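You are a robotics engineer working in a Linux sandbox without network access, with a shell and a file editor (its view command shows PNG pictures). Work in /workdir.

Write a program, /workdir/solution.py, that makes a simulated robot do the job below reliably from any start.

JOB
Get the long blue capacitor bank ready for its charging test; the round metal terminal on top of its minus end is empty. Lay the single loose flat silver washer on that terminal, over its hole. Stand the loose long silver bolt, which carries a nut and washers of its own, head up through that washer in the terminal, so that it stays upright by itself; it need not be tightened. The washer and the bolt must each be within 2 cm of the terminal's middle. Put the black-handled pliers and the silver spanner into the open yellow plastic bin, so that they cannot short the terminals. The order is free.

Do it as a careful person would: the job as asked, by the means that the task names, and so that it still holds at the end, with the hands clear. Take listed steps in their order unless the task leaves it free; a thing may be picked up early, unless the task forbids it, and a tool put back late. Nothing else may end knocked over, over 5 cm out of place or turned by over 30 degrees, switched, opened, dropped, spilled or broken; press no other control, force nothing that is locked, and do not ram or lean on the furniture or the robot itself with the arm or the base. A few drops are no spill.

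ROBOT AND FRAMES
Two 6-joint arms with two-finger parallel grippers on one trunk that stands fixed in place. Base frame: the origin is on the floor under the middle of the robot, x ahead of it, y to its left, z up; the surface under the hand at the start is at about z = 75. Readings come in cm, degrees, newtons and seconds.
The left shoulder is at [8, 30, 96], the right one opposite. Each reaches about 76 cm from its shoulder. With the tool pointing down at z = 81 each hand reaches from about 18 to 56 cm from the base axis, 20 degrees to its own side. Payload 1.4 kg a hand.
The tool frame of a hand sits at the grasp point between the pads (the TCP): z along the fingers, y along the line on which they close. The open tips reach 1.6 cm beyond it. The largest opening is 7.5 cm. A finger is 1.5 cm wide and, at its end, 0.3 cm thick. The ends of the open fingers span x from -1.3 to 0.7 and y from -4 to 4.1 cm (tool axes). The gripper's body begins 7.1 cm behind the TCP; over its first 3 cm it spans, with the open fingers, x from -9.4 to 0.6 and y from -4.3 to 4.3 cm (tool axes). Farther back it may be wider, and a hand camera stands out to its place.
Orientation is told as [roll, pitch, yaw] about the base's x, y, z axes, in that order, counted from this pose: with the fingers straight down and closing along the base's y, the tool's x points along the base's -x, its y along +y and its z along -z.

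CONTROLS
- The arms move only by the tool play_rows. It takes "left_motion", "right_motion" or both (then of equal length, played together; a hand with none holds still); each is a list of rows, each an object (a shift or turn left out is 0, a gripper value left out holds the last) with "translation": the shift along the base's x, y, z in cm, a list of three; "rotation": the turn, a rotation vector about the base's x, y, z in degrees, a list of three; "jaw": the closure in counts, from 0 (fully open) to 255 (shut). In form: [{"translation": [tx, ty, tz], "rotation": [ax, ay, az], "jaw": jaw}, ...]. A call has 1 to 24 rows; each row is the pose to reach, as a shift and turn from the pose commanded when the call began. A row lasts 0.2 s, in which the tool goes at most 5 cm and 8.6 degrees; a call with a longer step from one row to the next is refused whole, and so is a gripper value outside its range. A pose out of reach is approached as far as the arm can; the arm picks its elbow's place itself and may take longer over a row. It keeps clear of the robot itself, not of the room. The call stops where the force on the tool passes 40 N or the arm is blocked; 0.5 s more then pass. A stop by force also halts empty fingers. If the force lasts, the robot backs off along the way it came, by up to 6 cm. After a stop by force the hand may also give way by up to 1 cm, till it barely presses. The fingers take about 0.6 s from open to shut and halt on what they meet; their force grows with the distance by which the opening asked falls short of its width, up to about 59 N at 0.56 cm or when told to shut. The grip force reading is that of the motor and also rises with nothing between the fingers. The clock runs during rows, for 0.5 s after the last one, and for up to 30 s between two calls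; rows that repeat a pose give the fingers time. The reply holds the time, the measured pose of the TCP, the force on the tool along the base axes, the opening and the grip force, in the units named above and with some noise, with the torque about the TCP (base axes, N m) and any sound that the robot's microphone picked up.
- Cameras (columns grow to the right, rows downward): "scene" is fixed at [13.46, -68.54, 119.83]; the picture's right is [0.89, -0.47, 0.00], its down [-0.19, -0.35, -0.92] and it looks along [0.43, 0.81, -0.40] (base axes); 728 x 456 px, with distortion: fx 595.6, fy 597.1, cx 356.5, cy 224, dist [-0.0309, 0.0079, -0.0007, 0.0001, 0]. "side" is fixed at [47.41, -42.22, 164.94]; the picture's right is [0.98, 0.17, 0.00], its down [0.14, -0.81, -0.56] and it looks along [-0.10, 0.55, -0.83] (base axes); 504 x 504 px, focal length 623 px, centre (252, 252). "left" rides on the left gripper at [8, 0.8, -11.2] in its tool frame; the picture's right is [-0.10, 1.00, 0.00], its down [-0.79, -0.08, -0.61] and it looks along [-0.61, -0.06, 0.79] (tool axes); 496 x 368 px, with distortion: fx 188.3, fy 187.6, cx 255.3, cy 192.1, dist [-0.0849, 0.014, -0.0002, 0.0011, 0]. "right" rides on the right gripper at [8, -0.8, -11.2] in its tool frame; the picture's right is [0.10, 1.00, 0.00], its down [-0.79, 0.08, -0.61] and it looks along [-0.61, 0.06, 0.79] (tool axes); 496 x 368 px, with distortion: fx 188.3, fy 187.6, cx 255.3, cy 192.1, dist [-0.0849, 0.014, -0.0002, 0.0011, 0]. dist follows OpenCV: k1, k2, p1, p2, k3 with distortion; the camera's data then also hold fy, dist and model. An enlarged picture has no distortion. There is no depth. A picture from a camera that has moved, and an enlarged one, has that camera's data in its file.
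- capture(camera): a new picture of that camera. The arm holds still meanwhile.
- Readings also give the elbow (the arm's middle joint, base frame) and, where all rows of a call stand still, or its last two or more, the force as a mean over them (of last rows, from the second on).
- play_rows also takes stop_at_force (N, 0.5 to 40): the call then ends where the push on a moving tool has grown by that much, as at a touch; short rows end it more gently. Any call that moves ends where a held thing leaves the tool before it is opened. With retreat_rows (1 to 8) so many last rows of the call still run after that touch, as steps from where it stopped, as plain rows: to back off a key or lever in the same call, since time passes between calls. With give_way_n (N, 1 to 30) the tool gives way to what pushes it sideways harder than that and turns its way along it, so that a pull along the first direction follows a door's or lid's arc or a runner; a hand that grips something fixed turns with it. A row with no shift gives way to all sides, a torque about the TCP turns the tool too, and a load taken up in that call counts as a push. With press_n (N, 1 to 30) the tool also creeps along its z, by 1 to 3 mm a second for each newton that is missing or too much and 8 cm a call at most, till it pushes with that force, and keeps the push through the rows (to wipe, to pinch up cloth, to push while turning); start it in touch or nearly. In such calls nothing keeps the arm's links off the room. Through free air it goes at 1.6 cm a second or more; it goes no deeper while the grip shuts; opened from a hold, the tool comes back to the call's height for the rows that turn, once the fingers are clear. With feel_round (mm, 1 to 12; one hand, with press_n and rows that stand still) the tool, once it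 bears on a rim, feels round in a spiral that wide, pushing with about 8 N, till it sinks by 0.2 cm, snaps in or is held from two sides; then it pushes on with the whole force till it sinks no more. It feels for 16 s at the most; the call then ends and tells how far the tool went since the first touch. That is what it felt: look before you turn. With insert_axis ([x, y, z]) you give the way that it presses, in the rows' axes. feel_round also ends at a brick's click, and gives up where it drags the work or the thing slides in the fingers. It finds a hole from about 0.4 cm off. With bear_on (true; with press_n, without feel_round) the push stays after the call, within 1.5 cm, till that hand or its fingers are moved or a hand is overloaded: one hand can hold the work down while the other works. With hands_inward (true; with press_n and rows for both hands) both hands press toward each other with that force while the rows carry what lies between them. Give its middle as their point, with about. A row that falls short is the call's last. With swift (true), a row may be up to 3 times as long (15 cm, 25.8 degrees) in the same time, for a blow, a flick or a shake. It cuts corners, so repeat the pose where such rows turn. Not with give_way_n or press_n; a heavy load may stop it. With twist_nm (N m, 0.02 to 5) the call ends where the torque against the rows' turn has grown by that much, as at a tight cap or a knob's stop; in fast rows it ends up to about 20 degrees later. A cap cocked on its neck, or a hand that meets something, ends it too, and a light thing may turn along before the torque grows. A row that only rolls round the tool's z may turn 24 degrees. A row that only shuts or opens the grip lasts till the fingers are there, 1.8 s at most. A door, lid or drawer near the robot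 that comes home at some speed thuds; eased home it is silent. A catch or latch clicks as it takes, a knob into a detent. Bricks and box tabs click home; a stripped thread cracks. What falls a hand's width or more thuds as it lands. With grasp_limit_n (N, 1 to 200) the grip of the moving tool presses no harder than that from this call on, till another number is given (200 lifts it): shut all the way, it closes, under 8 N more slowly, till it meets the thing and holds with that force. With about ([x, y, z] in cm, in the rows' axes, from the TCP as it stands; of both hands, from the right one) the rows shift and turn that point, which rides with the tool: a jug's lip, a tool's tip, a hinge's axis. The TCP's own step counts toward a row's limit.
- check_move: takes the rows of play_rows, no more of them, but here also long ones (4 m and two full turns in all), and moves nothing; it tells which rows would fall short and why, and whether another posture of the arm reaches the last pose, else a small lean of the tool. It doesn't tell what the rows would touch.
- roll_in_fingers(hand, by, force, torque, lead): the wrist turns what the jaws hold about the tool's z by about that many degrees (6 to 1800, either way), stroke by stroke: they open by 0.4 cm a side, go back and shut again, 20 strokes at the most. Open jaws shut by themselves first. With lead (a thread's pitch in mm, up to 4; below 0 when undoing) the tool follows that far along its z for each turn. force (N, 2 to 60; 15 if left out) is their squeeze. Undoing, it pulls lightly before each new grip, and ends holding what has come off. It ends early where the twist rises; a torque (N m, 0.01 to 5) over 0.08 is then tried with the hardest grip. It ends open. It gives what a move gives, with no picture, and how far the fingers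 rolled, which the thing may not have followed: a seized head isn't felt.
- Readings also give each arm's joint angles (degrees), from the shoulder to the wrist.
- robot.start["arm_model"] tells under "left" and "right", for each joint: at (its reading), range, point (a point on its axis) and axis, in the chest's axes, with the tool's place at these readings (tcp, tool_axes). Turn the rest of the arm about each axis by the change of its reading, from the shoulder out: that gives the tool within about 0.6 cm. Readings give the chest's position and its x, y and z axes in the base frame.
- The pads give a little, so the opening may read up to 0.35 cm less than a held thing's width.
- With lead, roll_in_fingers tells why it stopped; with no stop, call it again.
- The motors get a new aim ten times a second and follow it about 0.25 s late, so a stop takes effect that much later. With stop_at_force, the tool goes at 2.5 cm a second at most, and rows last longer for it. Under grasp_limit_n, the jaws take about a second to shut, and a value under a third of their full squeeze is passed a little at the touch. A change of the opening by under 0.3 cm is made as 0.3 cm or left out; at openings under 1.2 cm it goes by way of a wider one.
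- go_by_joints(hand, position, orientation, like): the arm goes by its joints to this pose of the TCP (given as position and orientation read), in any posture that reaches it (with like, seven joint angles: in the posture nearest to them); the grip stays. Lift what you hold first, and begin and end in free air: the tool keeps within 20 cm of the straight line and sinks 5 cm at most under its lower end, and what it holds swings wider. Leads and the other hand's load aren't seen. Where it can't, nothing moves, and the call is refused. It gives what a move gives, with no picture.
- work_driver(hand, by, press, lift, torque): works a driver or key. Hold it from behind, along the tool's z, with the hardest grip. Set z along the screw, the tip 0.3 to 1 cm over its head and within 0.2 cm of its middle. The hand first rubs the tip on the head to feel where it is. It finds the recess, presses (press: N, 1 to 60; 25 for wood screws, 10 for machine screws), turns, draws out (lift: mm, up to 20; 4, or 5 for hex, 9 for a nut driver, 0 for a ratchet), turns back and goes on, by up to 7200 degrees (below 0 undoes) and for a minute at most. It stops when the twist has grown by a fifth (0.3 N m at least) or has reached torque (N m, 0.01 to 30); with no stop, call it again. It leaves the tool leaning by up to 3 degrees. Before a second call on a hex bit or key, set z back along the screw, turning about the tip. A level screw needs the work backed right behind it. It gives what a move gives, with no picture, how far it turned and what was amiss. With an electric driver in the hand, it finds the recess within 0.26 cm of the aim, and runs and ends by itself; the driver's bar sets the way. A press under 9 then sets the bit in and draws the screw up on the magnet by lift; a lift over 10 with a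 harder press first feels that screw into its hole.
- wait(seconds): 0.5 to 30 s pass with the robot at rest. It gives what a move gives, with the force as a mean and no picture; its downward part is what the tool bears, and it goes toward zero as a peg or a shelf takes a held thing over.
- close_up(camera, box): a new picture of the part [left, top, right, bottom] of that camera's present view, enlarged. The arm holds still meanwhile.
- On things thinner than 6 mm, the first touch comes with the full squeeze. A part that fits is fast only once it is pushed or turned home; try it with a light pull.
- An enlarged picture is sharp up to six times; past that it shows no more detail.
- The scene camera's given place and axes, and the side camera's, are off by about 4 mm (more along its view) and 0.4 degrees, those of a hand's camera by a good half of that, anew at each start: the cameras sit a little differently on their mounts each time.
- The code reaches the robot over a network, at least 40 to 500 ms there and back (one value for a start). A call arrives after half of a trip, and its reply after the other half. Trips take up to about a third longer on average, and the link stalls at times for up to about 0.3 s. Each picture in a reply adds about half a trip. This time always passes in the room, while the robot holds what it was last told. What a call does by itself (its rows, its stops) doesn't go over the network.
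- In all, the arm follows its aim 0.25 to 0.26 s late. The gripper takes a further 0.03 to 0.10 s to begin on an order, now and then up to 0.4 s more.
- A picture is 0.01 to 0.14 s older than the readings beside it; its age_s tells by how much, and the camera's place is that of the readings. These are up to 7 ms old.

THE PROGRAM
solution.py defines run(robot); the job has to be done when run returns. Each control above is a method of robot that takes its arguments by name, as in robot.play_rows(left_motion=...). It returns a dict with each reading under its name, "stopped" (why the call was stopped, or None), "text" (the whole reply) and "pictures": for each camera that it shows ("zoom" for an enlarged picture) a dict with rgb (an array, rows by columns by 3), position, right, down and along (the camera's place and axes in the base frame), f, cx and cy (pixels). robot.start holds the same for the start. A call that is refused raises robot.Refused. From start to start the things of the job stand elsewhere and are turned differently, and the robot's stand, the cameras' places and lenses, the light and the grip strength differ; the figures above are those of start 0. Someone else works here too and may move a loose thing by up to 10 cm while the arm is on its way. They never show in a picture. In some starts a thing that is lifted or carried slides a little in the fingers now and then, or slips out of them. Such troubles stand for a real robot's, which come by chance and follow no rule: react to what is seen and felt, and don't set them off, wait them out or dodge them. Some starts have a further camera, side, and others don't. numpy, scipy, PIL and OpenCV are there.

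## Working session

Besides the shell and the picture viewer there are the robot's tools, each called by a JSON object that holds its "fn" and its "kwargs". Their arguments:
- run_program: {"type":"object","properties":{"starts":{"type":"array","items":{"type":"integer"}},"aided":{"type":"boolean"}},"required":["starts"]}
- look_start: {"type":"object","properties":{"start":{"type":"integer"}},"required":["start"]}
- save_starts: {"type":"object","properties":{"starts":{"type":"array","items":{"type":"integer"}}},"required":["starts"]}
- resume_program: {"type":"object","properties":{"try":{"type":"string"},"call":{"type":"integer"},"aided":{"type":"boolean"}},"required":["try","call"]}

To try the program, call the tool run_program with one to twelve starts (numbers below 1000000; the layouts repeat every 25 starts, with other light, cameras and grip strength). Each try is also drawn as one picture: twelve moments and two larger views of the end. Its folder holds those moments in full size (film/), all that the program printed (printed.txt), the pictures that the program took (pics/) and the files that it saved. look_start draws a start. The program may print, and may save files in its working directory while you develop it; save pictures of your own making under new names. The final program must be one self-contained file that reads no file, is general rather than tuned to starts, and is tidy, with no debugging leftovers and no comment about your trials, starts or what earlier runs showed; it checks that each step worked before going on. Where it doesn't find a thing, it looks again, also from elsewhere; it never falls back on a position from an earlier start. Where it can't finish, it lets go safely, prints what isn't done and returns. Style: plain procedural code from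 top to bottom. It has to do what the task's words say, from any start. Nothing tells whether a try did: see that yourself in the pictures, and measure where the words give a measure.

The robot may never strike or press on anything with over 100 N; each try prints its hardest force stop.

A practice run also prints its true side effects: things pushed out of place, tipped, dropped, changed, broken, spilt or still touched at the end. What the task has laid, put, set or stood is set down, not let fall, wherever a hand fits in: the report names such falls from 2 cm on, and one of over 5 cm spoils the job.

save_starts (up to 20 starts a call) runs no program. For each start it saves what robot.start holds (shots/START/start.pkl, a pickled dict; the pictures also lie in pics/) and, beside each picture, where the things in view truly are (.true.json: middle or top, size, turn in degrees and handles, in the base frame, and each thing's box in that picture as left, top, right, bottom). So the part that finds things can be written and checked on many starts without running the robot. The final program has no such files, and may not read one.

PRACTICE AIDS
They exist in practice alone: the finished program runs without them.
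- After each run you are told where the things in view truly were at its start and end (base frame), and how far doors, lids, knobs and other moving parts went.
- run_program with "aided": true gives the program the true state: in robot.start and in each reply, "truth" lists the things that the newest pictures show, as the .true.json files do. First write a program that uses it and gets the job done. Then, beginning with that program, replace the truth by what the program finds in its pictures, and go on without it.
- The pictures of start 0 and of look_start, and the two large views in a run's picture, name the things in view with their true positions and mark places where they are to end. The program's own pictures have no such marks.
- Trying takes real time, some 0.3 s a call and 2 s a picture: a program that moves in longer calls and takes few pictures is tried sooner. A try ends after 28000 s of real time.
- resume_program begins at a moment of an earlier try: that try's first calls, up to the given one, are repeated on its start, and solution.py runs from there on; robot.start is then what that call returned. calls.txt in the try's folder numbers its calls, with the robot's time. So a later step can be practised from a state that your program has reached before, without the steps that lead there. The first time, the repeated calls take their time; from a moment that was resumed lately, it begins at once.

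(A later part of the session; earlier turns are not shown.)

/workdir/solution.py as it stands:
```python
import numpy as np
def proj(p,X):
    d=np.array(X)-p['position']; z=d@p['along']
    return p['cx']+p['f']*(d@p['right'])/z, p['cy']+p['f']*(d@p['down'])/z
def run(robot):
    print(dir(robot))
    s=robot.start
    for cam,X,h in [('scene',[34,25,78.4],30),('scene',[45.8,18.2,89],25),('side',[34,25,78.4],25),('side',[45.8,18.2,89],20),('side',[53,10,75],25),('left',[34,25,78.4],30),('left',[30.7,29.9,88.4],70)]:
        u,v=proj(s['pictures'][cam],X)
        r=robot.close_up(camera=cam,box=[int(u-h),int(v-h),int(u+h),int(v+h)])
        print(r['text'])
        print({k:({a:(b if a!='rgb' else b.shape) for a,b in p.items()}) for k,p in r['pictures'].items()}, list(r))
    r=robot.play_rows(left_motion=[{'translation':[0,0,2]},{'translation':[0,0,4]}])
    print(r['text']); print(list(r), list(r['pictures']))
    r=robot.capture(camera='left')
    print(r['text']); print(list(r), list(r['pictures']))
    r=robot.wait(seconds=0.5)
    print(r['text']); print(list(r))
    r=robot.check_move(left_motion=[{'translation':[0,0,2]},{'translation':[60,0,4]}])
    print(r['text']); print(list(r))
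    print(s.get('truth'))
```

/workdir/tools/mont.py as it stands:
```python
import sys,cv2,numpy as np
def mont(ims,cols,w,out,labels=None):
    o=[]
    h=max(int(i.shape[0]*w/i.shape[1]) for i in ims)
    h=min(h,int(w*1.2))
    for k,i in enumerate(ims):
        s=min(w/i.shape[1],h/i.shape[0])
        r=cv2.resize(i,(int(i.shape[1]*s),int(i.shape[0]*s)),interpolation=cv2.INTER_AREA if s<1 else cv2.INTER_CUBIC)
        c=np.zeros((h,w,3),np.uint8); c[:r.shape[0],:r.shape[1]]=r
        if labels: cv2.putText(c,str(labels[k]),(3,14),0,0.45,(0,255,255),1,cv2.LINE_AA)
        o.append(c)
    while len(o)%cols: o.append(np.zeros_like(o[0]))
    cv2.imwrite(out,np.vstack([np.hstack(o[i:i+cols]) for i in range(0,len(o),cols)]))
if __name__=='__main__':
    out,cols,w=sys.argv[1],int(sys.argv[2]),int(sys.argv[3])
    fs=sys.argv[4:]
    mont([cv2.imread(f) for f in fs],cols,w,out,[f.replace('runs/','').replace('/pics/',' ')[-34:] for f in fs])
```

View /tmp/m.png

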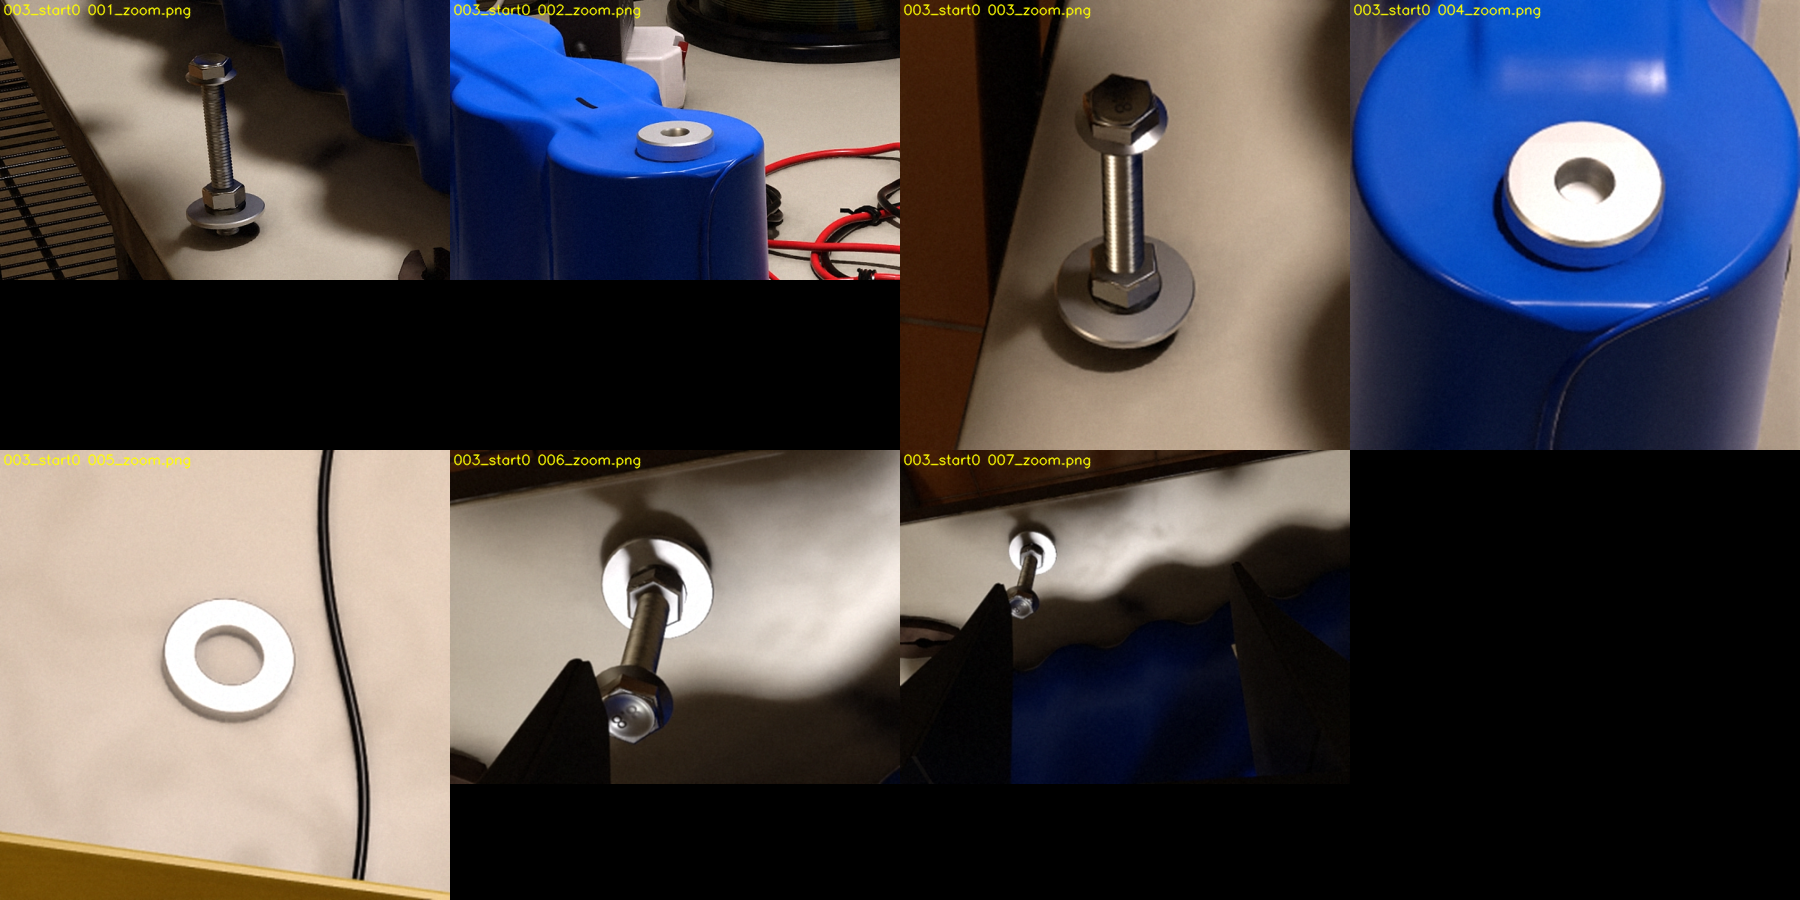

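```bash
cd /workdir; mkdir -p dev; cat > dev/base.py <<'E'
import numpy as np, cv2, pickle
from scipy.spatial.transform import Rotation as Rot
DOWN=np.diag([-1.,1.,-1.])
def rv(v): return Rot.from_rotvec(np.asarray(v,float),degrees=True).as_matrix()
def vr(R): return Rot.from_matrix(R).as_rotvec(degrees=True)
def pose(r,h):
    return np.array(r[h+'_position'],float), Rot.from_euler('xyz',r[h+'_orientation'],degrees=True).as_matrix()@DOWN
def att(yaw=0,pitch=0,roll=0):
    """pitch>0: fingers point away from the camera side"""
    return rv([0,0,yaw])@rv([0,-pitch,0])@rv([roll,0,0])@DOWN
J=[0,1,3,4,5,6]
def arm(start,h):
    m=start['arm_model'][h]; c=np.array(start['chest position']); A=np.array(start['chest axes']).T
    ax=np.array(m['axis'])[J]@A.T; ax/=np.linalg.norm(ax,axis=1)[:,None]
    U,_,V=np.linalg.svd(A@np.array(m['tool_axes']).T)
    return dict(at=np.array(m['at'])[J],lim=np.array(m['range'])[J],pt=np.array(m['point'])[J]@A.T+c,ax=ax,tcp=A@m['tcp']+c,R=U@V)
def fk(a,q):
    R=np.eye(3);t=np.zeros(3);P=[];W=[]
    for i in range(6):
        P.append(R@a['pt'][i]+t);W.append(R@a['ax'][i])
        Ri=cv2.Rodrigues(a['ax'][i]*np.radians(q[i]-a['at'][i]))[0]
        t=R@(a['pt'][i]-Ri@a['pt'][i])+t;R=R@Ri
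    p=R@a['tcp']+t;P=np.array(P);W=np.array(W)
    return p,R@a['R'],np.vstack([np.cross(W,p-P).T*np.pi/180,W.T]),P
def ik(a,p,R,q=None):
    q=np.array(a['at'] if q is None else q,float)
    w=np.array([1,1,1,.3,.3,.3])
    for i in range(60):
        p1,R1,Jm,_=fk(a,q)
        e=np.r_[p-p1,np.degrees(cv2.Rodrigues(R@R1.T)[0].ravel())]*w
        if np.abs(e).max()<1e-3: break
        Jw=Jm*w[:,None]
        d=np.linalg.solve(Jw.T@Jw+1e-4*np.eye(6),Jw.T@e)
        q=np.clip(q+d*min(1,15/np.abs(d).max()),a['lim'][:,0],a['lim'][:,1])
    return q,np.abs(e).max()
def margin(a,p,R):
    q,e=ik(a,np.array(p,float),R)
    return (min((q-a['lim'][:,0]).min(),(a['lim'][:,1]-q).min()) if e<.02 else -1),q
def proj(p,X):
    d=np.array(X,float)-p['position']; z=d@p['along']
    x=d@p['right']/z;y=d@p['down']/z
    if 'dist' in p:
        k1,k2,p1,p2,_=p['dist'];r=x*x+y*y;g=1+k1*r+k2*r*r
        x,y=x*g+2*p1*x*y+p2*(r+2*x*x),y*g+p1*(r+2*y*y)+2*p2*x*y
    return np.stack([p['cx']+p['f']*x,p['cy']+p.get('fy',p['f'])*y],-1)
E
cat > dev/reach.py <<'E'
from base import *
s=pickle.load(open('../shots/0/start.pkl','rb'))
np.set_printoptions(precision=0,suppress=True,linewidth=200)
for h,name,ps in [('left','washer',[(58,10,76.6),(53,0,76.6),(48,10,76.6)]),('left','bolt',[(29,15,80.5),(29,25,80.5),(39,25,80.5)]),('left','term',[(50.8,18.2,99),(45.8,8.2,99),(40.8,18.2,99),(50.8,18.2,91)])]:
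    a=arm(s,h)
    for p in ps:
        print(name,p)
        for pitch in (0,15,30,45):
            print('  pitch',pitch,[int(margin(a,p,att(y,pitch))[0]) for y in range(-135,136,15)], margin(a,p,att(-20,pitch))[1])
print(list(range(-135,136,15)))
E
cd dev; python3 reach.py
```

```text
washer (58, 10, 76.6)
  pitch 0 [-1, -1, -1, -1, -1, -1, -1, -1, -1, -1, -1, -1, -1, -1, -1, -1, -1, -1, -1] [21. 91.  3. 83. 90.  1.]
  pitch 15 [-1, -1, -1, -1, -1, -1, -1, -1, -1, -1, -1, -1, -1, -1, -1, -1, -1, -1, -1] [21. 87.  9. 69. 90.  1.]
  pitch 30 [-1, -1, -1, 23, 41, 53, 58, 59, 59, 58, 55, 44, 27, -1, -1, -1, -1, -1, -1] [21. 58. 69. 22. 91.  1.]
  pitch 45 [-1, -1, -1, 36, 49, 57, 65, 67, 67, 66, 59, 50, 42, -1, -1, -1, -1, -1, -1] [21. 51. 93. -8. 91.  1.]
washer (53, 0, 76.6)
  pitch 0 [-1, -1, -1, -1, -1, -1, -1, -1, -1, -1, -1, -1, -1, -1, -1, -1, -1, -1, -1] [32. 90.  4. 82. 90. 12.]
  pitch 15 [-1, -1, -1, -1, -1, -1, -1, -1, -1, -1, -1, -1, -1, -1, -1, -1, -1, -1, -1] [33. 87.  8. 70. 93. 12.]
  pitch 30 [-1, -1, -1, 38, 51, 57, 59, 59, 58, 56, 47, 32, -1, -1, -1, -1, -1, -1, -1] [34. 59. 68. 24. 97. 12.]
  pitch 45 [-1, -1, 27, 47, 55, 65, 66, 67, 66, 62, 52, 46, -1, -1, -1, -1, -1, -1, -1] [ 35.  51.  91.  -7. 100.  11.]
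washer (48, 10, 76.6)
  pitch 0 [13, 28, 34, 31, 29, 27, 25, 24, 24, 25, 27, 30, 32, 35, 22, 7, -1, -1, -1] [25. 67. 50. 63. 90.  5.]
  pitch 15 [7, 23, 38, 44, 48, 51, 53, 54, 54, 53, 50, 46, 42, 32, 17, 1, -1, -1, -1] [25. 50. 82. 33. 91.  5.]
  pitch 30 [0, 16, 33, 51, 64, 70, 72, 71, 71, 73, 67, 61, 44, 26, 9, -1, -1, -1, -1] [ 26.  41. 104.   6.  93.   5.]
  pitch 45 [-1, 7, 27, 44, 50, 59, 56, 54, 54, 58, 56, 48, 40, 19, 0, -1, -1, -1, -1] [ 27.  37. 121. -22.  95.   5.]
bolt (29, 15, 80.5)
  pitch 0 [25, 40, 48, 50, 51, 50, 50, 50, 50, 51, 51, 49, 46, 34, 19, 3, -1, -1, -1] [ 31.  23. 120.  37.  90.  11.]
  pitch 15 [15, 31, 42, 41, 40, 39, 39, 39, 39, 40, 41, 42, 40, 24, 9, -1, -1, -1, -1] [ 33.  11. 135.  19.  93.  13.]
  pitch 30 [4, 20, 38, 34, 29, 26, 24, 23, 25, 27, 31, 36, 30, 13, -1, -1, -1, -1, -1] [ 36.   1. 150.  -1.  98.  14.]
  pitch 45 [-1, 7, 27, 29, 20, 13, 9, 9, 11, 16, 23, 33, 19, 0, -1, -1, -1, -1, -1] [ 39.  -2. 165. -26. 103.  14.]
bolt (29, 25, 80.5)
  pitch 0 [5, 20, 34, 37, 39, 42, 43, 44, 45, 44, 44, 42, 40, 38, 35, 26, 11, -1, -1] [ 13.  16. 130.  34.  90.  -7.]
  pitch 15 [-1, 9, 24, 34, 32, 31, 31, 30, 30, 30, 30, 31, 32, 33, 30, 15, -1, -1, -1] [ 12.   3. 145.  17.  88.  -8.]
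  pitch 30 [-1, -1, 12, 29, 27, 23, 19, 16, 15, 16, 18, 21, 26, 31, 18, 2, -1, -1, -1] [ 10.  -8. 159.  -1.  85.  -8.]
  pitch 45 [-1, -1, -1, 15, 25, 16, 8, 3, 1, 2, 6, 13, 22, 22, 3, -1, -1, -1, -1] [  8. -13. 174. -25.  81.  -9.]
bolt (39, 25, 80.5)
  pitch 0 [-1, 13, 29, 43, 47, 45, 45, 44, 44, 44, 44, 45, 46, 47, 41, 26, 11, -1, -1] [ 10.  33. 103.  44.  90. -10.]
  pitch 15 [-1, 5, 21, 36, 52, 56, 55, 54, 54, 54, 54, 55, 56, 50, 34, 19, 3, -1, -1] [  9.  22. 121.  23.  87. -11.]
  pitch 30 [-1, -1, 12, 28, 46, 46, 42, 39, 37, 37, 39, 42, 47, 43, 26, 9, -1, -1, -1] [  7.  13. 137.   1.  83. -11.]
  pitch 45 [-1, -1, 0, 19, 40, 38, 30, 25, 22, 22, 25, 31, 39, 37, 16, -1, -1, -1, -1] [  5.  10. 152. -25.  79. -11.]
term (50.8, 18.2, 99)
  pitch 0 [-1, -1, -1, -1, -1, -1, -1, -1, -1, -1, -1, -1, -1, -1, -1, -1, -1, -1, -1] [15. 52. 28. 88. 90. -5.]
  pitch 15 [-1, -1, -1, -1, -1, -1, 3, 5, 6, 5, 3, -1, -1, -1, -1, -1, -1, -1, -1] [15. 45. 38. 82. 89. -5.]
  pitch 30 [-1, -1, -1, -1, 12, 23, 30, 35, 37, 35, 31, 23, 12, -1, -1, -1, -1, -1, -1] [14. 25. 74. 51. 87. -5.]
  pitch 45 [-1, -1, -1, 2, 25, 42, 54, 60, 62, 61, 54, 43, 26, 3, -1, -1, -1, -1, -1] [14. 12. 98. 25. 85. -5.]
term (45.8, 8.2, 99)
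  pitch 0 [-1, -1, -1, -1, -1, -1, -1, -1, -1, -1, -1, -1, -1, -1, -1, -1, -1, -1, -1] [28. 51. 28. 88. 90.  8.]
  pitch 15 [-1, -1, -1, -1, 2, 6, 8, 9, 9, 7, 3, -1, -1, -1, -1, -1, -1, -1, -1] [29. 41. 46. 79. 92.  8.]
  pitch 30 [-1, -1, -1, 12, 23, 31, 36, 38, 36, 32, 25, 15, 1, -1, -1, -1, -1, -1, -1] [30. 22. 78. 50. 95.  8.]
  pitch 45 [-1, -1, 2, 25, 42, 54, 60, 63, 61, 55, 44, 28, 6, -1, -1, -1, -1, -1, -1] [ 31.  10. 100.  25.  98.   8.]
term (40.8, 18.2, 99)
  pitch 0 [7, 6, 5, 4, 3, 2, 1, 0, 0, 0, 1, 2, 3, 5, 6, 7, 0, -1, -1] [19. 33. 59. 87. 90. -1.]
  pitch 15 [-1, 1, 5, 10, 14, 17, 20, 21, 21, 21, 19, 16, 12, 8, 3, -1, -1, -1, -1] [19. 17. 82. 66. 90. -1.]
  pitch 30 [-1, -1, 4, 14, 24, 32, 38, 41, 42, 40, 35, 28, 19, 9, -1, -1, -1, -1, -1] [ 19.   3. 102.  45.  89.  -1.]
  pitch 45 [-1, -1, -1, 17, 34, 48, 57, 56, 55, 57, 53, 42, 26, 8, -1, -1, -1, -1, -1] [ 18.  -9. 120.  25.  89.  -1.]
term (50.8, 18.2, 91)
  pitch 0 [2, 12, 9, 6, 2, -1, -1, -1, -1, -1, -1, -1, 2, 6, 9, 11, 3, -1, -1] [15. 65. 20. 88. 90. -5.]
  pitch 15 [-1, 3, 8, 13, 18, 22, 25, 27, 28, 27, 25, 22, 18, 13, 8, 3, -1, -1, -1] [15. 41. 65. 60. 89. -5.]
  pitch 30 [-1, -1, 4, 18, 31, 41, 48, 53, 54, 53, 49, 41, 31, 19, 5, -1, -1, -1, -1] [14. 26. 91. 33. 87. -5.]
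  pitch 45 [-1, -1, -1, 21, 43, 53, 63, 65, 63, 65, 63, 53, 43, 22, -1, -1, -1, -1, -1] [ 14.  16. 111.   8.  85.  -5.]
[-135, -120, -105, -90, -75, -60, -45, -30, -15, 0, 15, 30, 45, 60, 75, 90, 105, 120, 135]
```

```bash
cd /workdir; cat > dev/mv.py <<'E'
LOG=[]
class St: pass
S=St()
def begin(robot):
    S.robot=robot; S.r=robot.start; S.cmd={h:pose(S.r,h) for h in('left','right')}; S.arm={h:arm(S.r,h) for h in('left','right')}
def play(h,poses,jaw=None,**kw):
    p0,R0=S.cmd[h]
    rows=[]
    for p,R in poses:
        row={'translation':list(map(float,p-p0)),'rotation':list(map(float,vr(R@R0.T)))}
        if jaw is not None: row['jaw']=jaw
        rows.append(row)
    S.r=S.robot.play_rows(**{h+'_motion':rows},**kw)
    S.cmd[h]=poses[-1]
    LOG.append(('play',h,poses[-1],{k:v for k,v in S.r.items() if k!='pictures'}))
    if S.r['stopped']: print('STOP',S.r['stopped'])
    return S.r
def go(h,p,R=None,step=3.,deg=6.,jaw=None,hold=0,**kw):
    p=np.array(p,float);p0,R0=S.cmd[h]
    if R is None:R=R0
    w=vr(R@R0.T);n=max(1,int(np.ceil(max(np.linalg.norm(p-p0)/step,np.linalg.norm(w)/deg))))
    ps=[(p0+(p-p0)*k/n,rv(w*k/n)@R0) for k in range(1,n+1)]+[(p,R)]*hold
    for i in range(0,len(ps),24):
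        r=play(h,ps[i:i+24],jaw,**kw)
        if r['stopped']:break
    return r
def snap(cam,box=None,tag=''):
    r=S.robot.capture(camera=cam) if box is None else S.robot.close_up(camera=cam,box=[int(b) for b in box])
    p=list(r['pictures'].values())[0]
    LOG.append(('pic',cam,tag,p,{k:v for k,v in S.r.items() if k!='pictures'},r.get('truth')))
    return p
def zoom_at(cam,full,X,half,tag=''):
    u,v=proj(full,X);H,W=full['rgb'].shape[:2]
    hw=half*W/H
    u=np.clip(u,hw,W-hw);v=np.clip(v,half,H-half)
    return snap(cam,[u-hw,v-half,u+hw,v+half],tag)
def truth(name,r=None):
    for t in (r or S.robot.start)['truth']:
        if t['name']==name:return t
def save(): pickle.dump(LOG,open('log.pkl','wb'))
E
cat > dev/e1.py <<'E'
def run(robot):
    begin(robot);s=robot.start
    go('left',[28,30,100],att(0,10));go('right',[35,-30,100],att(0,10))
    go('left',[36,8,99],att(0,0),hold=2)
    go('right',[35,-22,97],att(80,45),hold=2)
    for jaw in (0,170,255):
        go('left',S.cmd['left'][0],jaw=jaw,hold=4)
        print(S.r['left_width'],S.r['left_gripper_force'])
        X=pose(S.r,'left')[0]
        f=snap('right');zoom_at('right',f,X+[0,0,6],110);zoom_at('right',f,X+[0,0,1],35)
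        zoom_at('scene',s['pictures']['scene'],X+[0,0,8],110)
        zoom_at('side',s['pictures']['side'],X+[0,0,8],120)
        f=snap('left');zoom_at('left',f,X,31)
    go('left',[36,8,99],att(-90,0),hold=2,jaw=0)
    for jaw in (0,255):
        go('left',S.cmd['left'][0],jaw=jaw,hold=4)
        X=pose(S.r,'left')[0]
        f=snap('right');zoom_at('right',f,X+[0,0,6],110);zoom_at('right',f,X+[0,0,1],35)
        zoom_at('scene',s['pictures']['scene'],X+[0,0,8],110)
    go('left',[36,8,99],att(0,0),hold=2,jaw=0)
    go('left',[45,17,98],att(-15,35),hold=3)
    a=S.arm['left']
    p0,R0=S.cmd['left']
    q0,_=ik(a,p0,R0)
    for j in range(6):
        for d in [.25,.5,.75,1,1.5,2,3,2.75,2.5,2,1.5,1,0,-1,-2,-1.5,-1,0]:
            q=q0.copy();q[j]+=d
            p,R,_,_=fk(a,q)
            play('left',[(p,R)])
            pm,Rm=pose(S.r,'left');qm,_=ik(a,pm,Rm,q0)
            print(j,d,np.round(np.array(S.r['left_joint angles'])[J]-q0,2),np.round(qm-q0,2),np.round(pm-p,2),S.r['left_ft_force'])
    save()
E
cat > mk.sh <<'E'
#!/bin/bash
cd /workdir; cat dev/base.py dev/mv.py dev/$1.py > solution.py
E
chmod +x mk.sh; ./mk.sh e1
```

```text
(no output)
```

{"fn": "run_program", "kwargs": {"starts": [0], "aided": true}}

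```text
start 0: the program ran to its end; ended at 167 s after 149 calls; force stops 0; side effects: none; picture: runs/004_start0/film.png
truly, at the start (base frame, cm): washer middle [53.0, 10.0, 75.1], turned -90.0 degrees; supercapacitor bank middle [43.5, 34.9, 82.1], turned -82.0 degrees; minus terminal bolt middle [34.0, 25.0, 78.4], turned -90.0 degrees; pliers middle [38.8, 10.1, 75.6], turned 81.0 degrees; parts bin middle [53.9, -8.2, 81.2], turned 91.0 degrees; spanner middle [36.0, -9.0, 75.4], turned -90.0 degrees; minus terminal nut middle [34.0, 25.0, 76.5], turned to 90.0 degrees (shut 0.0, open 12470.0); minus terminal washer middle [34.0, 25.0, 75.8], slid to -0.02 (shut 0.0, open 4.3); marker pen middle [47.0, -34.0, 75.9], turned 7.0 degrees; pen middle [45.0, -41.0, 75.5], turned -6.0 degrees; glass fuse middle [57.0, -23.5, 75.3], turned -65.0 degrees; plus terminal washer middle [41.3, 50.6, 89.4], slid to -0.0 (shut 0.0, open 2.7); plus spring washer middle [41.3, 50.6, 89.6], slid to 0.03 (shut 0.0, open 2.8); plus terminal nut middle [41.3, 50.6, 90.0], turned to 90.0 degrees (shut 0.0, open 7862.0); plus terminal bolt middle [41.3, 50.6, 91.1], turned -82.0 degrees; pliers handle middle [36.7, 10.3, 75.6], turned to 5.0 degrees (shut 0.0, open 34.0)
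truly, at the end (base frame, cm): washer middle [53.0, 10.0, 75.1], turned -90.0 degrees; supercapacitor bank middle [43.5, 34.9, 82.1], turned -82.0 degrees; minus terminal bolt middle [34.0, 25.0, 78.4], turned -90.0 degrees; pliers middle [38.8, 10.1, 75.6], turned 81.0 degrees; parts bin middle [53.9, -8.2, 81.2], turned 91.0 degrees; spanner middle [36.0, -9.0, 75.4], turned -90.0 degrees; pliers handle middle [36.7, 10.3, 75.6], turned to 5.0 degrees (shut 0.0, open 34.0); black banana plug middle [60.1, 23.2, 78.3], turned -97.0 degrees; minus terminal nut middle [34.0, 25.0, 76.5], turned to 90.0 degrees (shut 0.0, open 12470.0); red banana plug middle [60.4, 25.1, 78.3], turned -97.0 degrees; black alligator clip middle [45.9, 4.3, 75.6], turned 138.0 degrees; minus terminal washer middle [34.0, 25.0, 75.8], slid to -0.02 (shut 0.0, open 4.3); black alligator clip lever middle [45.2, 4.0, 75.6], turned to -0.0 degrees (shut 0.0, open 38.0); black clip lead middle [58.7, 14.3, 75.2]; marker pen middle [47.0, -34.0, 75.9], turned 7.0 degrees; multimeter range dial middle [64.4, 23.7, 78.4], turned to 54.0 degrees (shut 0.0, open 180.0)
truly, parts that move: minus terminal nut turns from 0 (shut) to 12470 (open) degrees: 90 at the start, 90 to 90 on the way, 90 at the end; minus terminal washer slides from 0 (shut) to 43 (open) mm: -0.2 at the start, -0.2 to -0.2 on the way, -0.2 at the end; plus terminal washer slides from 0 (shut) to 27 (open) mm: -0 at the start, -0 to -0 on the way, -0 at the end; plus spring washer slides from 0 (shut) to 28 (open) mm: 0.3 at the start, 0.3 to 0.3 on the way, 0.3 at the end; plus terminal nut turns from 0 (shut) to 7862 (open) degrees: 90 at the start, 90 to 90 on the way, 90 at the end; pliers handle turns from 0 (shut) to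 34 (open) degrees: 5 at the start, 5 to 5 on the way, 5 at the end; black alligator clip lever turns from 0 (shut) to 38 (open) degrees: -0 at the start, -0 to -0 on the way, -0 at the end; minus spring washer slides from 0 (shut) to 44 (open) mm: 0.3 at the start, 0.3 to 0.3 on the way, 0.3 at the end
11 0.12 0.05] [0.2, -0.5, 0.6]
4 -1.5 [-0.19 -0.07 -0.01 -0.08 -1.69 -0.17] [-0.27 -0.04 -0.05 -0.11 -1.8  -0.31] [0.1  0.1  0.07] [1.0, -1.7, -0.7]
4 -1 [-0.19 -0.07 -0.01 -0.08 -1.19 -0.07] [-0.14 -0.07 -0.02 -0.07 -1.17 -0.12] [0.05 0.05 0.07] [2.1, -1.5, 0.4]
4 0 [-0.09 -0.07 -0.01 -0.08 -0.29 -0.07] [-0.1  -0.15  0.05 -0.12 -0.4  -0.17] [ 0.01 -0.04  0.09] [2.6, -0.5, 1.8]
5 0.25 [ 0.01 -0.07 -0.01 -0.08 -0.29  0.13] [-0.01 -0.05 -0.06 -0.01 -0.29  0.15] [ 0.   -0.07  0.07] [-2.3, 2.1, -1.3]
5 0.5 [ 0.01 -0.07 -0.01 -0.08 -0.29  0.13] [ 0.03 -0.   -0.09 -0.02 -0.26  0.18] [ 0.02 -0.08  0.06] [0.3, 0.6, 1.1]
5 0.75 [-0.09 -0.07 -0.01 -0.08 -0.29  0.23] [-0.07 -0.02 -0.09 -0.01 -0.3   0.27] [ 0.03 -0.01  0.07] [1.5, -0.8, 1.7]
5 1 [ 0.01 -0.07 -0.01 -0.08 -0.29  0.63] [-0.03 -0.02 -0.07 -0.03 -0.25  0.63] [ 0.03 -0.04  0.06] [-1.4, -0.1, -0.7]
5 1.5 [-0.09 -0.07 -0.01 -0.08 -0.19  1.03] [-0.08  0.   -0.09 -0.03 -0.13  1.08] [0.06 0.03 0.06] [-2.0, 1.6, -1.3]
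5 2 [ 0.11 -0.07 -0.01 -0.08 -0.09  1.63] [ 0.08 -0.09  0.01 -0.06 -0.16  1.61] [-0.01 -0.07  0.06] [1.1, 0.1, 0.1]
5 3 [ 0.01 -0.07 -0.01 -0.08 -0.19  2.83] [-0.02 -0.1   0.07 -0.13 -0.09  2.84] [ 0.01 -0.01  0.05] [-0.4, 0.9, -0.8]
5 2.75 [ 0.01 -0.07 -0.01 -0.08 -0.19  2.83] [-0.   -0.09  0.04 -0.11 -0.08  2.86] [ 0.01 -0.04  0.06] [-1.4, 0.0, -0.1]
5 2.5 [-0.09 -0.07 -0.01 -0.08 -0.19  2.73] [-0.14 -0.1   0.06 -0.12 -0.21  2.66] [0.03 0.02 0.06] [-1.3, -1.3, 0.8]
5 2 [ 0.01 -0.07 -0.01 -0.08 -0.19  2.33] [-0.01 -0.1   0.04 -0.09 -0.13  2.36] [-0.   -0.06  0.06] [0.4, -0.3, 0.7]
5 1.5 [-0.09 -0.07 -0.01 -0.08 -0.19  1.83] [-0.09 -0.09  0.03 -0.07 -0.22  1.8 ] [ 0.01 -0.03  0.06] [2.0, -0.7, 1.3]
5 1 [-0.09 -0.07 -0.01 -0.08 -0.19  1.43] [-0.1  -0.06  0.01 -0.08 -0.22  1.38] [ 0.02 -0.03  0.05] [1.4, -0.4, 0.2]
5 0 [ 0.01 -0.07 -0.01 -0.08 -0.09  0.23] [ 0.02 -0.07  0.   -0.05 -0.17  0.18] [-0.01 -0.08  0.05] [2.2, -0.4, 1.6]
5 -1 [-0.19 -0.07 -0.01 -0.08 -0.09 -0.77] [-0.2  -0.04 -0.   -0.07 -0.16 -0.82] [0.05 0.07 0.04] [-2.9, -0.3, -1.4]
5 -2 [ 0.01 -0.07 -0.01 -0.08 -0.09 -1.47] [-0.02 -0.07  0.01 -0.06 -0.14 -1.49] [-0.   -0.07  0.05] [0.5, -0.9, 1.0]
5 -1.5 [-0.09 -0.07 -0.01 -0.08 -0.09 -1.37] [-0.13 -0.03  0.01 -0.1  -0.09 -1.42] [0.05 0.05 0.03] [-0.2, 0.6, -0.7]
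5 -1 [ 0.11 -0.07 -0.01 -0.08  0.21 -0.97] [-0.01 -0.02 -0.04 -0.03  0.11 -0.99] [0.04 0.03 0.05] [0.2, 0.4, 0.4]
5 0 [-0.09 -0.07 -0.01  0.02  0.11 -0.27] [-0.13 -0.01 -0.08  0.09  0.05 -0.35] [0.04 0.13 0.04] [-1.1, 0.5, -1.0]
```

```bash
cd /workdir; cut -c1-150 runs/004_start0/printed.txt | head -80; ls runs/004_start0 runs/004_start0/pics/*.png | tr '\n' ' '; python3 tools/mont.py /tmp/m.png 4 480 $(ls runs/004_start0/pics/*.png | grep -v '/000_' | sed -n '1,7p;15,19p')
```

```text
7.5 0.1
2.48 0.0
0.0 45.3
0 0.25 [ 0.41  0.23 -0.01  0.62  0.41  0.23] [ 0.37  0.17 -0.07  0.63  0.41  0.26] [-0.19  0.08 -0.18] [1.1, -0.9, 0.5]
0 0.5 [ 0.51 -0.17  0.59 -0.08  0.21  0.13] [ 0.47 -0.17  0.65 -0.06  0.22  0.07] [-0.22  0.16 -0.27] [3.7, -1.4, 1.9]
0 0.75 [ 0.61 -0.07  0.59  0.02  0.21  0.13] [ 0.58 -0.13  0.63 -0.08  0.22  0.08] [-0.17  0.25 -0.28] [0.8, -0.1, -0.5]
0 1 [ 0.91 -0.07  0.59 -0.08  0.21  0.13] [ 0.89 -0.13  0.6  -0.06  0.23  0.09] [-0.18  0.21 -0.27] [-3.8, 1.8, -1.9]
0 1.5 [ 1.41 -0.17  0.59 -0.08  0.21  0.13] [ 1.41 -0.16  0.59 -0.02  0.14  0.11] [-0.2   0.18 -0.25] [-0.1, 0.0, -0.5]
0 2 [ 1.91 -0.17  0.59 -0.08  0.11  0.13] [ 1.84 -0.14  0.57 -0.02  0.1   0.05] [-0.17  0.21 -0.25] [4.6, -2.5, 1.3]
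0 3 [ 3.11 -0.17  0.59 -0.08  0.21  0.23] [ 3.07 -0.24  0.66 -0.01  0.23  0.24] [-0.27  0.1  -0.24] [2.4, -0.7, 0.7]
0 2.75 [ 2.91 -0.17  0.59 -0.08  0.11  0.13] [ 2.93 -0.19  0.62 -0.02  0.21  0.21] [-0.27  0.02 -0.25] [1.2, -0.6, 0.6]
0 2.5 [ 2.71 -0.17  0.59 -0.08  0.11  0.13] [ 2.74 -0.13  0.56 -0.02  0.16  0.13] [-0.27 -0.04 -0.25] [0.4, -1.5, 0.4]
0 2 [ 2.31 -0.17  0.59 -0.08  0.11  0.23] [ 2.23 -0.11  0.54 -0.02  0.05  0.12] [-0.26 -0.07 -0.25] [0.0, -0.5, -0.5]
0 1.5 [ 1.71 -0.17  0.59 -0.08  0.01  0.03] [ 1.67 -0.07  0.47  0.01  0.06 -0.01] [-0.23 -0.02 -0.24] [1.4, -2.0, 0.5]
0 1 [ 1.11 -0.17  0.59 -0.08  0.01 -0.07] [ 1.14 -0.11  0.54 -0.02  0.04 -0.04] [-0.24 -0.   -0.25] [-1.6, -0.5, -1.6]
0 0 [ 0.21 -0.07  0.49  0.02  0.11 -0.07] [ 0.17 -0.1   0.41 -0.    0.01 -0.09] [-0.2  -0.05 -0.18] [-5.0, 1.3, -4.5]
0 -1 [-0.79 -0.07  0.49 -0.08  0.01 -0.07] [-0.81 -0.09  0.4  -0.01 -0.04 -0.16] [-0.2  -0.07 -0.18] [1.0, -1.2, -0.9]
0 -2 [-1.69 -0.07  0.39 -0.08  0.11  0.03] [-1.75 -0.08  0.31  0.08  0.11  0.06] [-0.2  -0.1  -0.15] [1.4, -0.9, -0.3]
0 -1.5 [-1.59 -0.07  0.39 -0.08  0.01  0.13] [-1.64 -0.08  0.4  -0.02  0.02  0.06] [-0.13  0.14 -0.19] [-1.5, 0.0, -0.6]
0 -1 [-1.19 -0.07  0.49 -0.08  0.01  0.13] [-1.21 -0.08  0.4  -0.02  0.03  0.09] [-0.11  0.2  -0.19] [0.0, 1.2, -0.6]
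0 0 [-0.19 -0.07  0.49 -0.08  0.01  0.23] [-0.22 -0.09  0.34  0.04 -0.02  0.16] [-0.11  0.19 -0.16] [0.4, -0.1, -0.7]
1 0.25 [-0.19 -0.07  0.39  0.02  0.01  0.03] [-0.2  -0.12  0.43 -0.01 -0.02  0.01] [-0.14  0.19 -0.01] [-2.0, 1.0, -1.1]
1 0.5 [-0.19 -0.07  0.39  0.02  0.01  0.03] [-0.2  -0.12  0.43 -0.01 -0.02  0.01] [-0.15  0.2   0.16] [-0.8, 1.1, 0.2]
1 0.75 [-0.19  0.13  0.39  0.02  0.01  0.03] [-0.18  0.16  0.3   0.14  0.07  0.04] [-0.14  0.21  0.19] [-4.3, 2.6, -1.7]
1 1 [-0.19  0.23  0.49 -0.08  0.01  0.03] [-0.13  0.23  0.43 -0.05  0.11  0.08] [-0.14  0.17  0.27] [0.1, 0.4, 0.7]
1 1.5 [-0.09  0.93  0.49 -0.08  0.11  0.03] [-0.06  0.94  0.4  -0.03  0.15  0.08] [-0.14  0.13  0.14] [-2.6, 1.5, -0.6]
1 2 [-0.09  1.23  0.49 -0.28  0.01  0.03] [-0.11  1.18  0.53 -0.31  0.11  0.04] [-0.08  0.15  0.29] [0.0, -0.9, 1.2]
1 3 [-0.09  2.33  0.59 -0.18  0.11  0.03] [-0.16  2.33  0.56 -0.19  0.06 -0.03] [-0.13  0.19  0.15] [2.7, 0.0, 0.3]
1 2.75 [-0.09  2.33  0.59 -0.18  0.11  0.03] [-0.12  2.37  0.51 -0.18  0.08  0.  ] [-0.12  0.16 -0.02] [-1.8, 0.7, -1.2]
1 2.5 [-0.09  2.33  0.39 -0.18  0.01  0.03] [-0.11  2.32  0.45 -0.26 -0.01  0.  ] [-0.07  0.11 -0.1 ] [-2.7, 1.5, -0.8]
1 2 [-0.09  2.33  0.39 -0.08  0.11  0.03] [-0.06  2.38  0.3   0.03  0.11  0.05] [-0.11  0.12 -0.44] [-4.9, 2.2, -3.3]
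1 1.5 [-0.19  2.13  0.39  0.02  0.01  0.03] [-0.18  2.2   0.25  0.06  0.01  0.03] [-0.08  0.16 -0.64] [2.2, 0.2, -1.2]
1 1 [-0.19  1.43  0.29  0.02  0.01  0.03] [-0.24  1.43  0.34 -0.06 -0.02  0.04] [-0.06  0.19 -0.49] [1.6, -1.0, -1.3]
1 0 [-0.19  0.73  0.29  0.02  0.21  0.03] [-0.27  0.7   0.25  0.06  0.1  -0.02] [-0.03  0.25 -0.64] [4.8, -1.8, 0.3]
1 -1 [-0.09 -0.17  0.19  0.22  0.11  0.03] [-0.12 -0.13  0.02  0.32  0.13  0.07] [-0.05  0.15 -0.66] [-0.4, 0.3, -2.3]
1 -2 [ 0.11 -1.67  0.09  0.22  0.41  0.03] [ 0.09 -1.65  0.13  0.13  0.33  0.01] [-0.07  0.06 -0.34] [2.9, -0.3, 1.7]
1 -1.5 [ 0.11 -1.67  0.29 -0.18  0.31  0.03] [ 0.13 -1.62  0.18 -0.14  0.43  0.12] [-0.02  0.03 -0.  ] [2.7, -0.7, 1.5]
1 -1 [ 0.01 -1.57  0.29 -0.18  0.11  0.13] [ 0.06 -1.5   0.26 -0.25  0.18  0.07] [-0.03  0.02  0.23] [-1.6, 0.6, 1.1]
1 0 [ 0.01 -0.47  0.29 -0.08  0.01  0.03] [ 0.01 -0.46  0.27 -0.    0.07  0.08] [-0.12  0.05  0.15] [-3.4, 1.0, -1.6]
2 0.25 [ 0.11 -0.47  0.29 -0.08  0.11  0.03] [ 0.07 -0.48  0.33 -0.05  0.05  0.05] [-0.04 -0.02  0.28] [-1.8, 0.9, -0.2]
2 0.5 [ 0.11 -0.47  0.59 -0.18  0.01  0.03] [ 0.03 -0.52  0.57 -0.24  0.03  0.02] [ 0.04 -0.03  0.36] [-0.1, 0.6, 1.4]
2 0.75 [ 0.11 -0.27  0.59 -0.08  0.11  0.03] [ 0.06 -0.15  0.39  0.07  0.12  0.06] [ 0.11 -0.05  0.31] [-1.7, 0.6, -0.1]
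2 1 [ 0.11 -0.27  0.59 -0.08  0.11  0.03] [ 0.07 -0.17  0.48 -0.    0.12  0.07] [ 0.2  -0.09  0.43] [0.9, 0.2, 1.7]
2 1.5 [ 0.11 -0.17  1.19 -0.18  0.11  0.03] [ 0.   -0.24  1.16 -0.12 -0.   -0.05] [ 0.18 -0.06  0.39] [1.4, 1.2, 1.7]
2 2 [ 0.01 -0.17  1.79 -0.18  0.01  0.03] [-0.06 -0.12  1.78 -0.15  0.08  0.01] [0.17 0.01 0.24] [-3.6, 0.9, -1.0]
2 3 [ 0.11 -0.17  2.79 -0.18  0.01  0.03] [ 0.12 -0.3   2.88 -0.18  0.02  0.03] [ 0.09 -0.12  0.3 ] [4.1, -0.1, 3.0]
2 2.75 [ 0.11 -0.17  2.89 -0.18  0.01  0.03] [ 0.08 -0.16  2.95 -0.18 -0.02 -0.  ] [-0.04 -0.05  0.02] [-2.1, 1.1, -2.4]
2 2.5 [ 0.01 -0.17  2.89 -0.18  0.01  0.03] [-0.03 -0.17  2.82 -0.05 -0.02 -0.01] [-0.11  0.06 -0.07] [-2.4, 0.2, -2.4]
2 2 [ 0.01 -0.17  2.39  0.02  0.01  0.03] [ 0.06 -0.14  2.29  0.05  0.05  0.05] [-0.15  0.02 -0.09] [-2.9, 1.1, -1.6]
2 1.5 [ 0.01 -0.17  1.99  0.02  0.01  0.03] [-0.04 -0.08  1.84  0.15 -0.03  0.04] [-0.19  0.08 -0.17] [-3.3, 1.6, -1.8]
2 1 [-0.09 -0.17  0.99  0.32 -0.09  0.03] [-0.12 -0.1   0.95  0.24 -0.13 -0.05] [-0.06  0.07  0.05] [2.4, -0.8, 0.8]
2 0 [-0.09 -0.07  0.09  0.12 -0.09  0.03] [-0.15 -0.08  0.13  0.05 -0.13 -0.03] [-0.05  0.09 -0.03] [-5.1, 1.7, -1.7]
2 -1 [-0.09 -0.07 -1.01  0.22 -0.09  0.03] [-0.16 -0.06 -0.97  0.12 -0.12 -0.  ] [-0.03  0.1  -0.  ] [-3.6, 0.4, -2.6]
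2 -2 [ 0.01 -0.07 -1.71  0.22 -0.09  0.13] [-0.11  0.04 -1.9   0.25 -0.16  0.01] [-0.12  0.08 -0.14] [-4.4, 1.1, -2.9]
2 -1.5 [ 0.01 -0.07 -1.71  0.12  0.01  0.03] [-0.04 -0.05 -1.8   0.15 -0.01  0.06] [0.06 0.   0.2 ] [1.6, -0.5, 1.1]
2 -1 [ 0.01 -0.07 -1.51  0.12  0.01  0.03] [-0.02 -0.06 -1.54  0.19 -0.01  0.09] [ 0.14 -0.04  0.34] [1.8, -0.7, 1.7]
2 0 [ 0.11 -0.07 -0.51  0.12  0.01  0.13] [ 0.13 -0.14 -0.39  0.03  0.    0.08] [ 0.11 -0.14  0.33] [-5.0, 2.4, -1.6]
3 0.25 [ 0.11 -0.07 -0.41  0.12  0.01  0.03] [ 0.02 -0.05 -0.48  0.13 -0.07 -0.  ] [ 0.22 -0.11  0.35] [3.2, -1.3, 3.0]
3 0.5 [ 0.01 -0.07 -0.31  0.62  0.01  0.03] [-0.   -0.   -0.35  0.65 -0.02  0.01] [ 0.08 -0.03  0.19] [-2.2, 0.3, -0.6]
3 0.75 [ 0.01 -0.07 -0.31  0.62  0.01  0.03] [ 0.03 -0.01 -0.36  0.67  0.    0.04] [ 0.17 -0.08  0.24] [-0.1, -0.1, -0.5]
3 1 [ 0.01 -0.07 -0.31  0.62  0.01  0.03] [ 0.02 -0.02 -0.35  0.67 -0.01  0.03] [ 0.26 -0.11  0.28] [-0.4, 0.3, 0.3]
3 1.5 [ 0.01 -0.07 -0.21  1.12  0.01  0.03] [ 0.07 -0.07 -0.22  1.    0.1   0.09] [ 0.26 -0.12  0.27] [-0.1, 0.7, 1.1]
3 2 [ 0.11 -0.07 -0.21  1.52  0.01  0.03] [ 0.1  -0.01 -0.25  1.57  0.03  0.05] [ 0.24 -0.15  0.23] [-1.3, 1.5, 0.2]
3 3 [ 0.11 -0.07 -0.21  2.92  0.01  0.03] [ 0.07 -0.1  -0.12  2.94  0.08 -0.  ] [ 0.06 -0.05  0.15] [-0.2, 1.1, -1.9]
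3 2.75 [ 0.11 -0.07 -0.21  2.92  0.01  0.03] [ 0.04 -0.1  -0.15  2.95 -0.04 -0.03] [-0.03 -0.03  0.12] [-0.3, 0.7, -0.3]
3 2.5 [ 0.11 -0.07 -0.31  2.92  0.01  0.03] [ 0.07 -0.02 -0.3   3.03 -0.02 -0.  ] [-0.09 -0.03  0.11] [-3.2, 1.5, -2.5]
3 2 [ 0.11 -0.07 -0.31  2.72  0.01  0.03] [ 0.09 -0.   -0.35  2.77  0.06  0.09] [-0.16 -0.    0.09] [-1.6, 0.1, -1.6]
3 1.5 [ 0.01 -0.07 -0.21  1.82  0.01  0.03] [-0.02 -0.02 -0.32  1.84  0.    0.04] [0.   0.01 0.15] [2.3, -0.7, 2.1]
3 1 [-0.09 -0.07 -0.31  1.42 -0.09  0.03] [-0.12 -0.06 -0.28  1.43 -0.07  0.03] [-0.03  0.07  0.13] [-2.2, 1.0, -0.8]
3 0 [ 0.01  0.03 -0.31  0.42 -0.09  0.03] [-0.02 -0.01 -0.34  0.55 -0.06  0.08] [-0.07  0.01  0.12] [-5.6, 2.0, -3.2]
3 -1 [-0.09  0.03 -0.31 -0.58 -0.09  0.03] [-0.12 -0.01 -0.34 -0.45 -0.05  0.11] [-0.05  0.09  0.12] [-3.0, -0.2, 0.8]
3 -2 [-0.09 -0.07 -0.31 -1.38 -0.09  0.03] [-0.18 -0.03 -0.33 -1.36 -0.13  0.03] [-0.08  0.12  0.1 ] [3.7, -1.7, 2.1]
3 -1.5 [-0.09  0.03 -0.21 -1.38  0.01  0.03] [-0.09  0.03 -0.21 -1.42  0.02  0.11] [0.07 0.04 0.1 ] [-4.8, 1.3, -1.1]
3 -1 [-0.09 -0.07 -0.21 -1.38 -0.09  0.03] [-0.09 -0.02 -0.18 -1.41 -0.05  0.02] [ 0.23 -0.02  0.2 ] [1.3, -0.3, 0.6]
3 0 [-0.09 -0.07 -0.21 -0.28  0.01  0.03] [-0.09 -0.07 -0.18 -0.26 -0.07 -0.02] [ 0.18 -0.01  0.2 ] [1.1, -0.5, -0.3]
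4 0.25 [-0.09 -0.07 -0.11 -0.28  0.01  0.03] [-0.11 -0.06 -0.19 -0.26 -0.02  0.05] [ 0.17 -0.06  0.2 ] [2.0, -0.9, 1.3]
4 0.5 [-0.09 -0.07 -0.11 -0.28  0.31 -0.07] [-0.16 -0.06 -0.18 -0.24  0.24 -0.15] [ 0.18 -0.01  0.2 ] [1.5, -1.2, 0.3]
4 0.75 [-0.09 -0.07 -0.11 -0.28  0.21 -0.07] [-0.13 -0.08 -0.16 -0.25  0.15 -0.13] [ 0.13 -0.12  0.19] [0.1, -0.5, -0.1]
4 1 [-0.09 -0.07 -0.11 -0.28  0.71 -0.07] [-0.13  0.   -0.21 -0.25  0.71 -0.05] [ 0.18 -0.05  0.17] [3.4, -0.5, 1.3]
4 1.5 [ 0.01 -0.07 -0.11 -0.28  1.11  0.03] [-0.06 -0.07 -0.18 -0.19  1.09 -0.07] [ 0.12 -0.11  0.19] [0.0, 0.8, -0.3]
runs/004_start0/pics/000_left.png runs/004_start0/pics/000_right.png runs/004_start0/pics/000_scene.png runs/004_start0/pics/000_side.png runs/004_start0/pics/008_right.png runs/004_start0/pics/009_zoom.png runs/004_start0/pics/010_zoom.png runs/004_start0/pics/011_zoom.png runs/004_start0/pics/012_zoom.png runs/004_start0/pics/013_left.png runs/004_start0/pics/014_zoom.png runs/004_start0/pics/017_right.png runs/004_start0/pics/018_zoom.png runs/004_start0/pics/019_zoom.png runs/004_start0/pics/020_zoom.png runs/004_start0/pics/021_zoom.png runs/004_start0/pics/022_left.png runs/004_start0/pics/023_zoom.png runs/004_start0/pics/026_right.png runs/004_start0/pics/027_zoom.png runs/004_start0/pics/028_zoom.png runs/004_start0/pics/029_zoom.png runs/004_start0/pics/030_zoom.png runs/004_start0/pics/031_left.png runs/004_start0/pics/032_zoom.png runs/004_start0/pics/036_right.png runs/004_start0/pics/037_zoom.png runs/004_start0/pics/038_zoom.png runs/004_start0/pics/039_zoom.png runs/004_start0/pics/042_right.png runs/004_start0/pics/043_zoom.png runs/004_start0/pics/044_zoom.png runs/004_start0/pics/045_zoom.png  runs/004_start0: calls.txt film film.png log.pkl pics printed.txt solution.py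 
```

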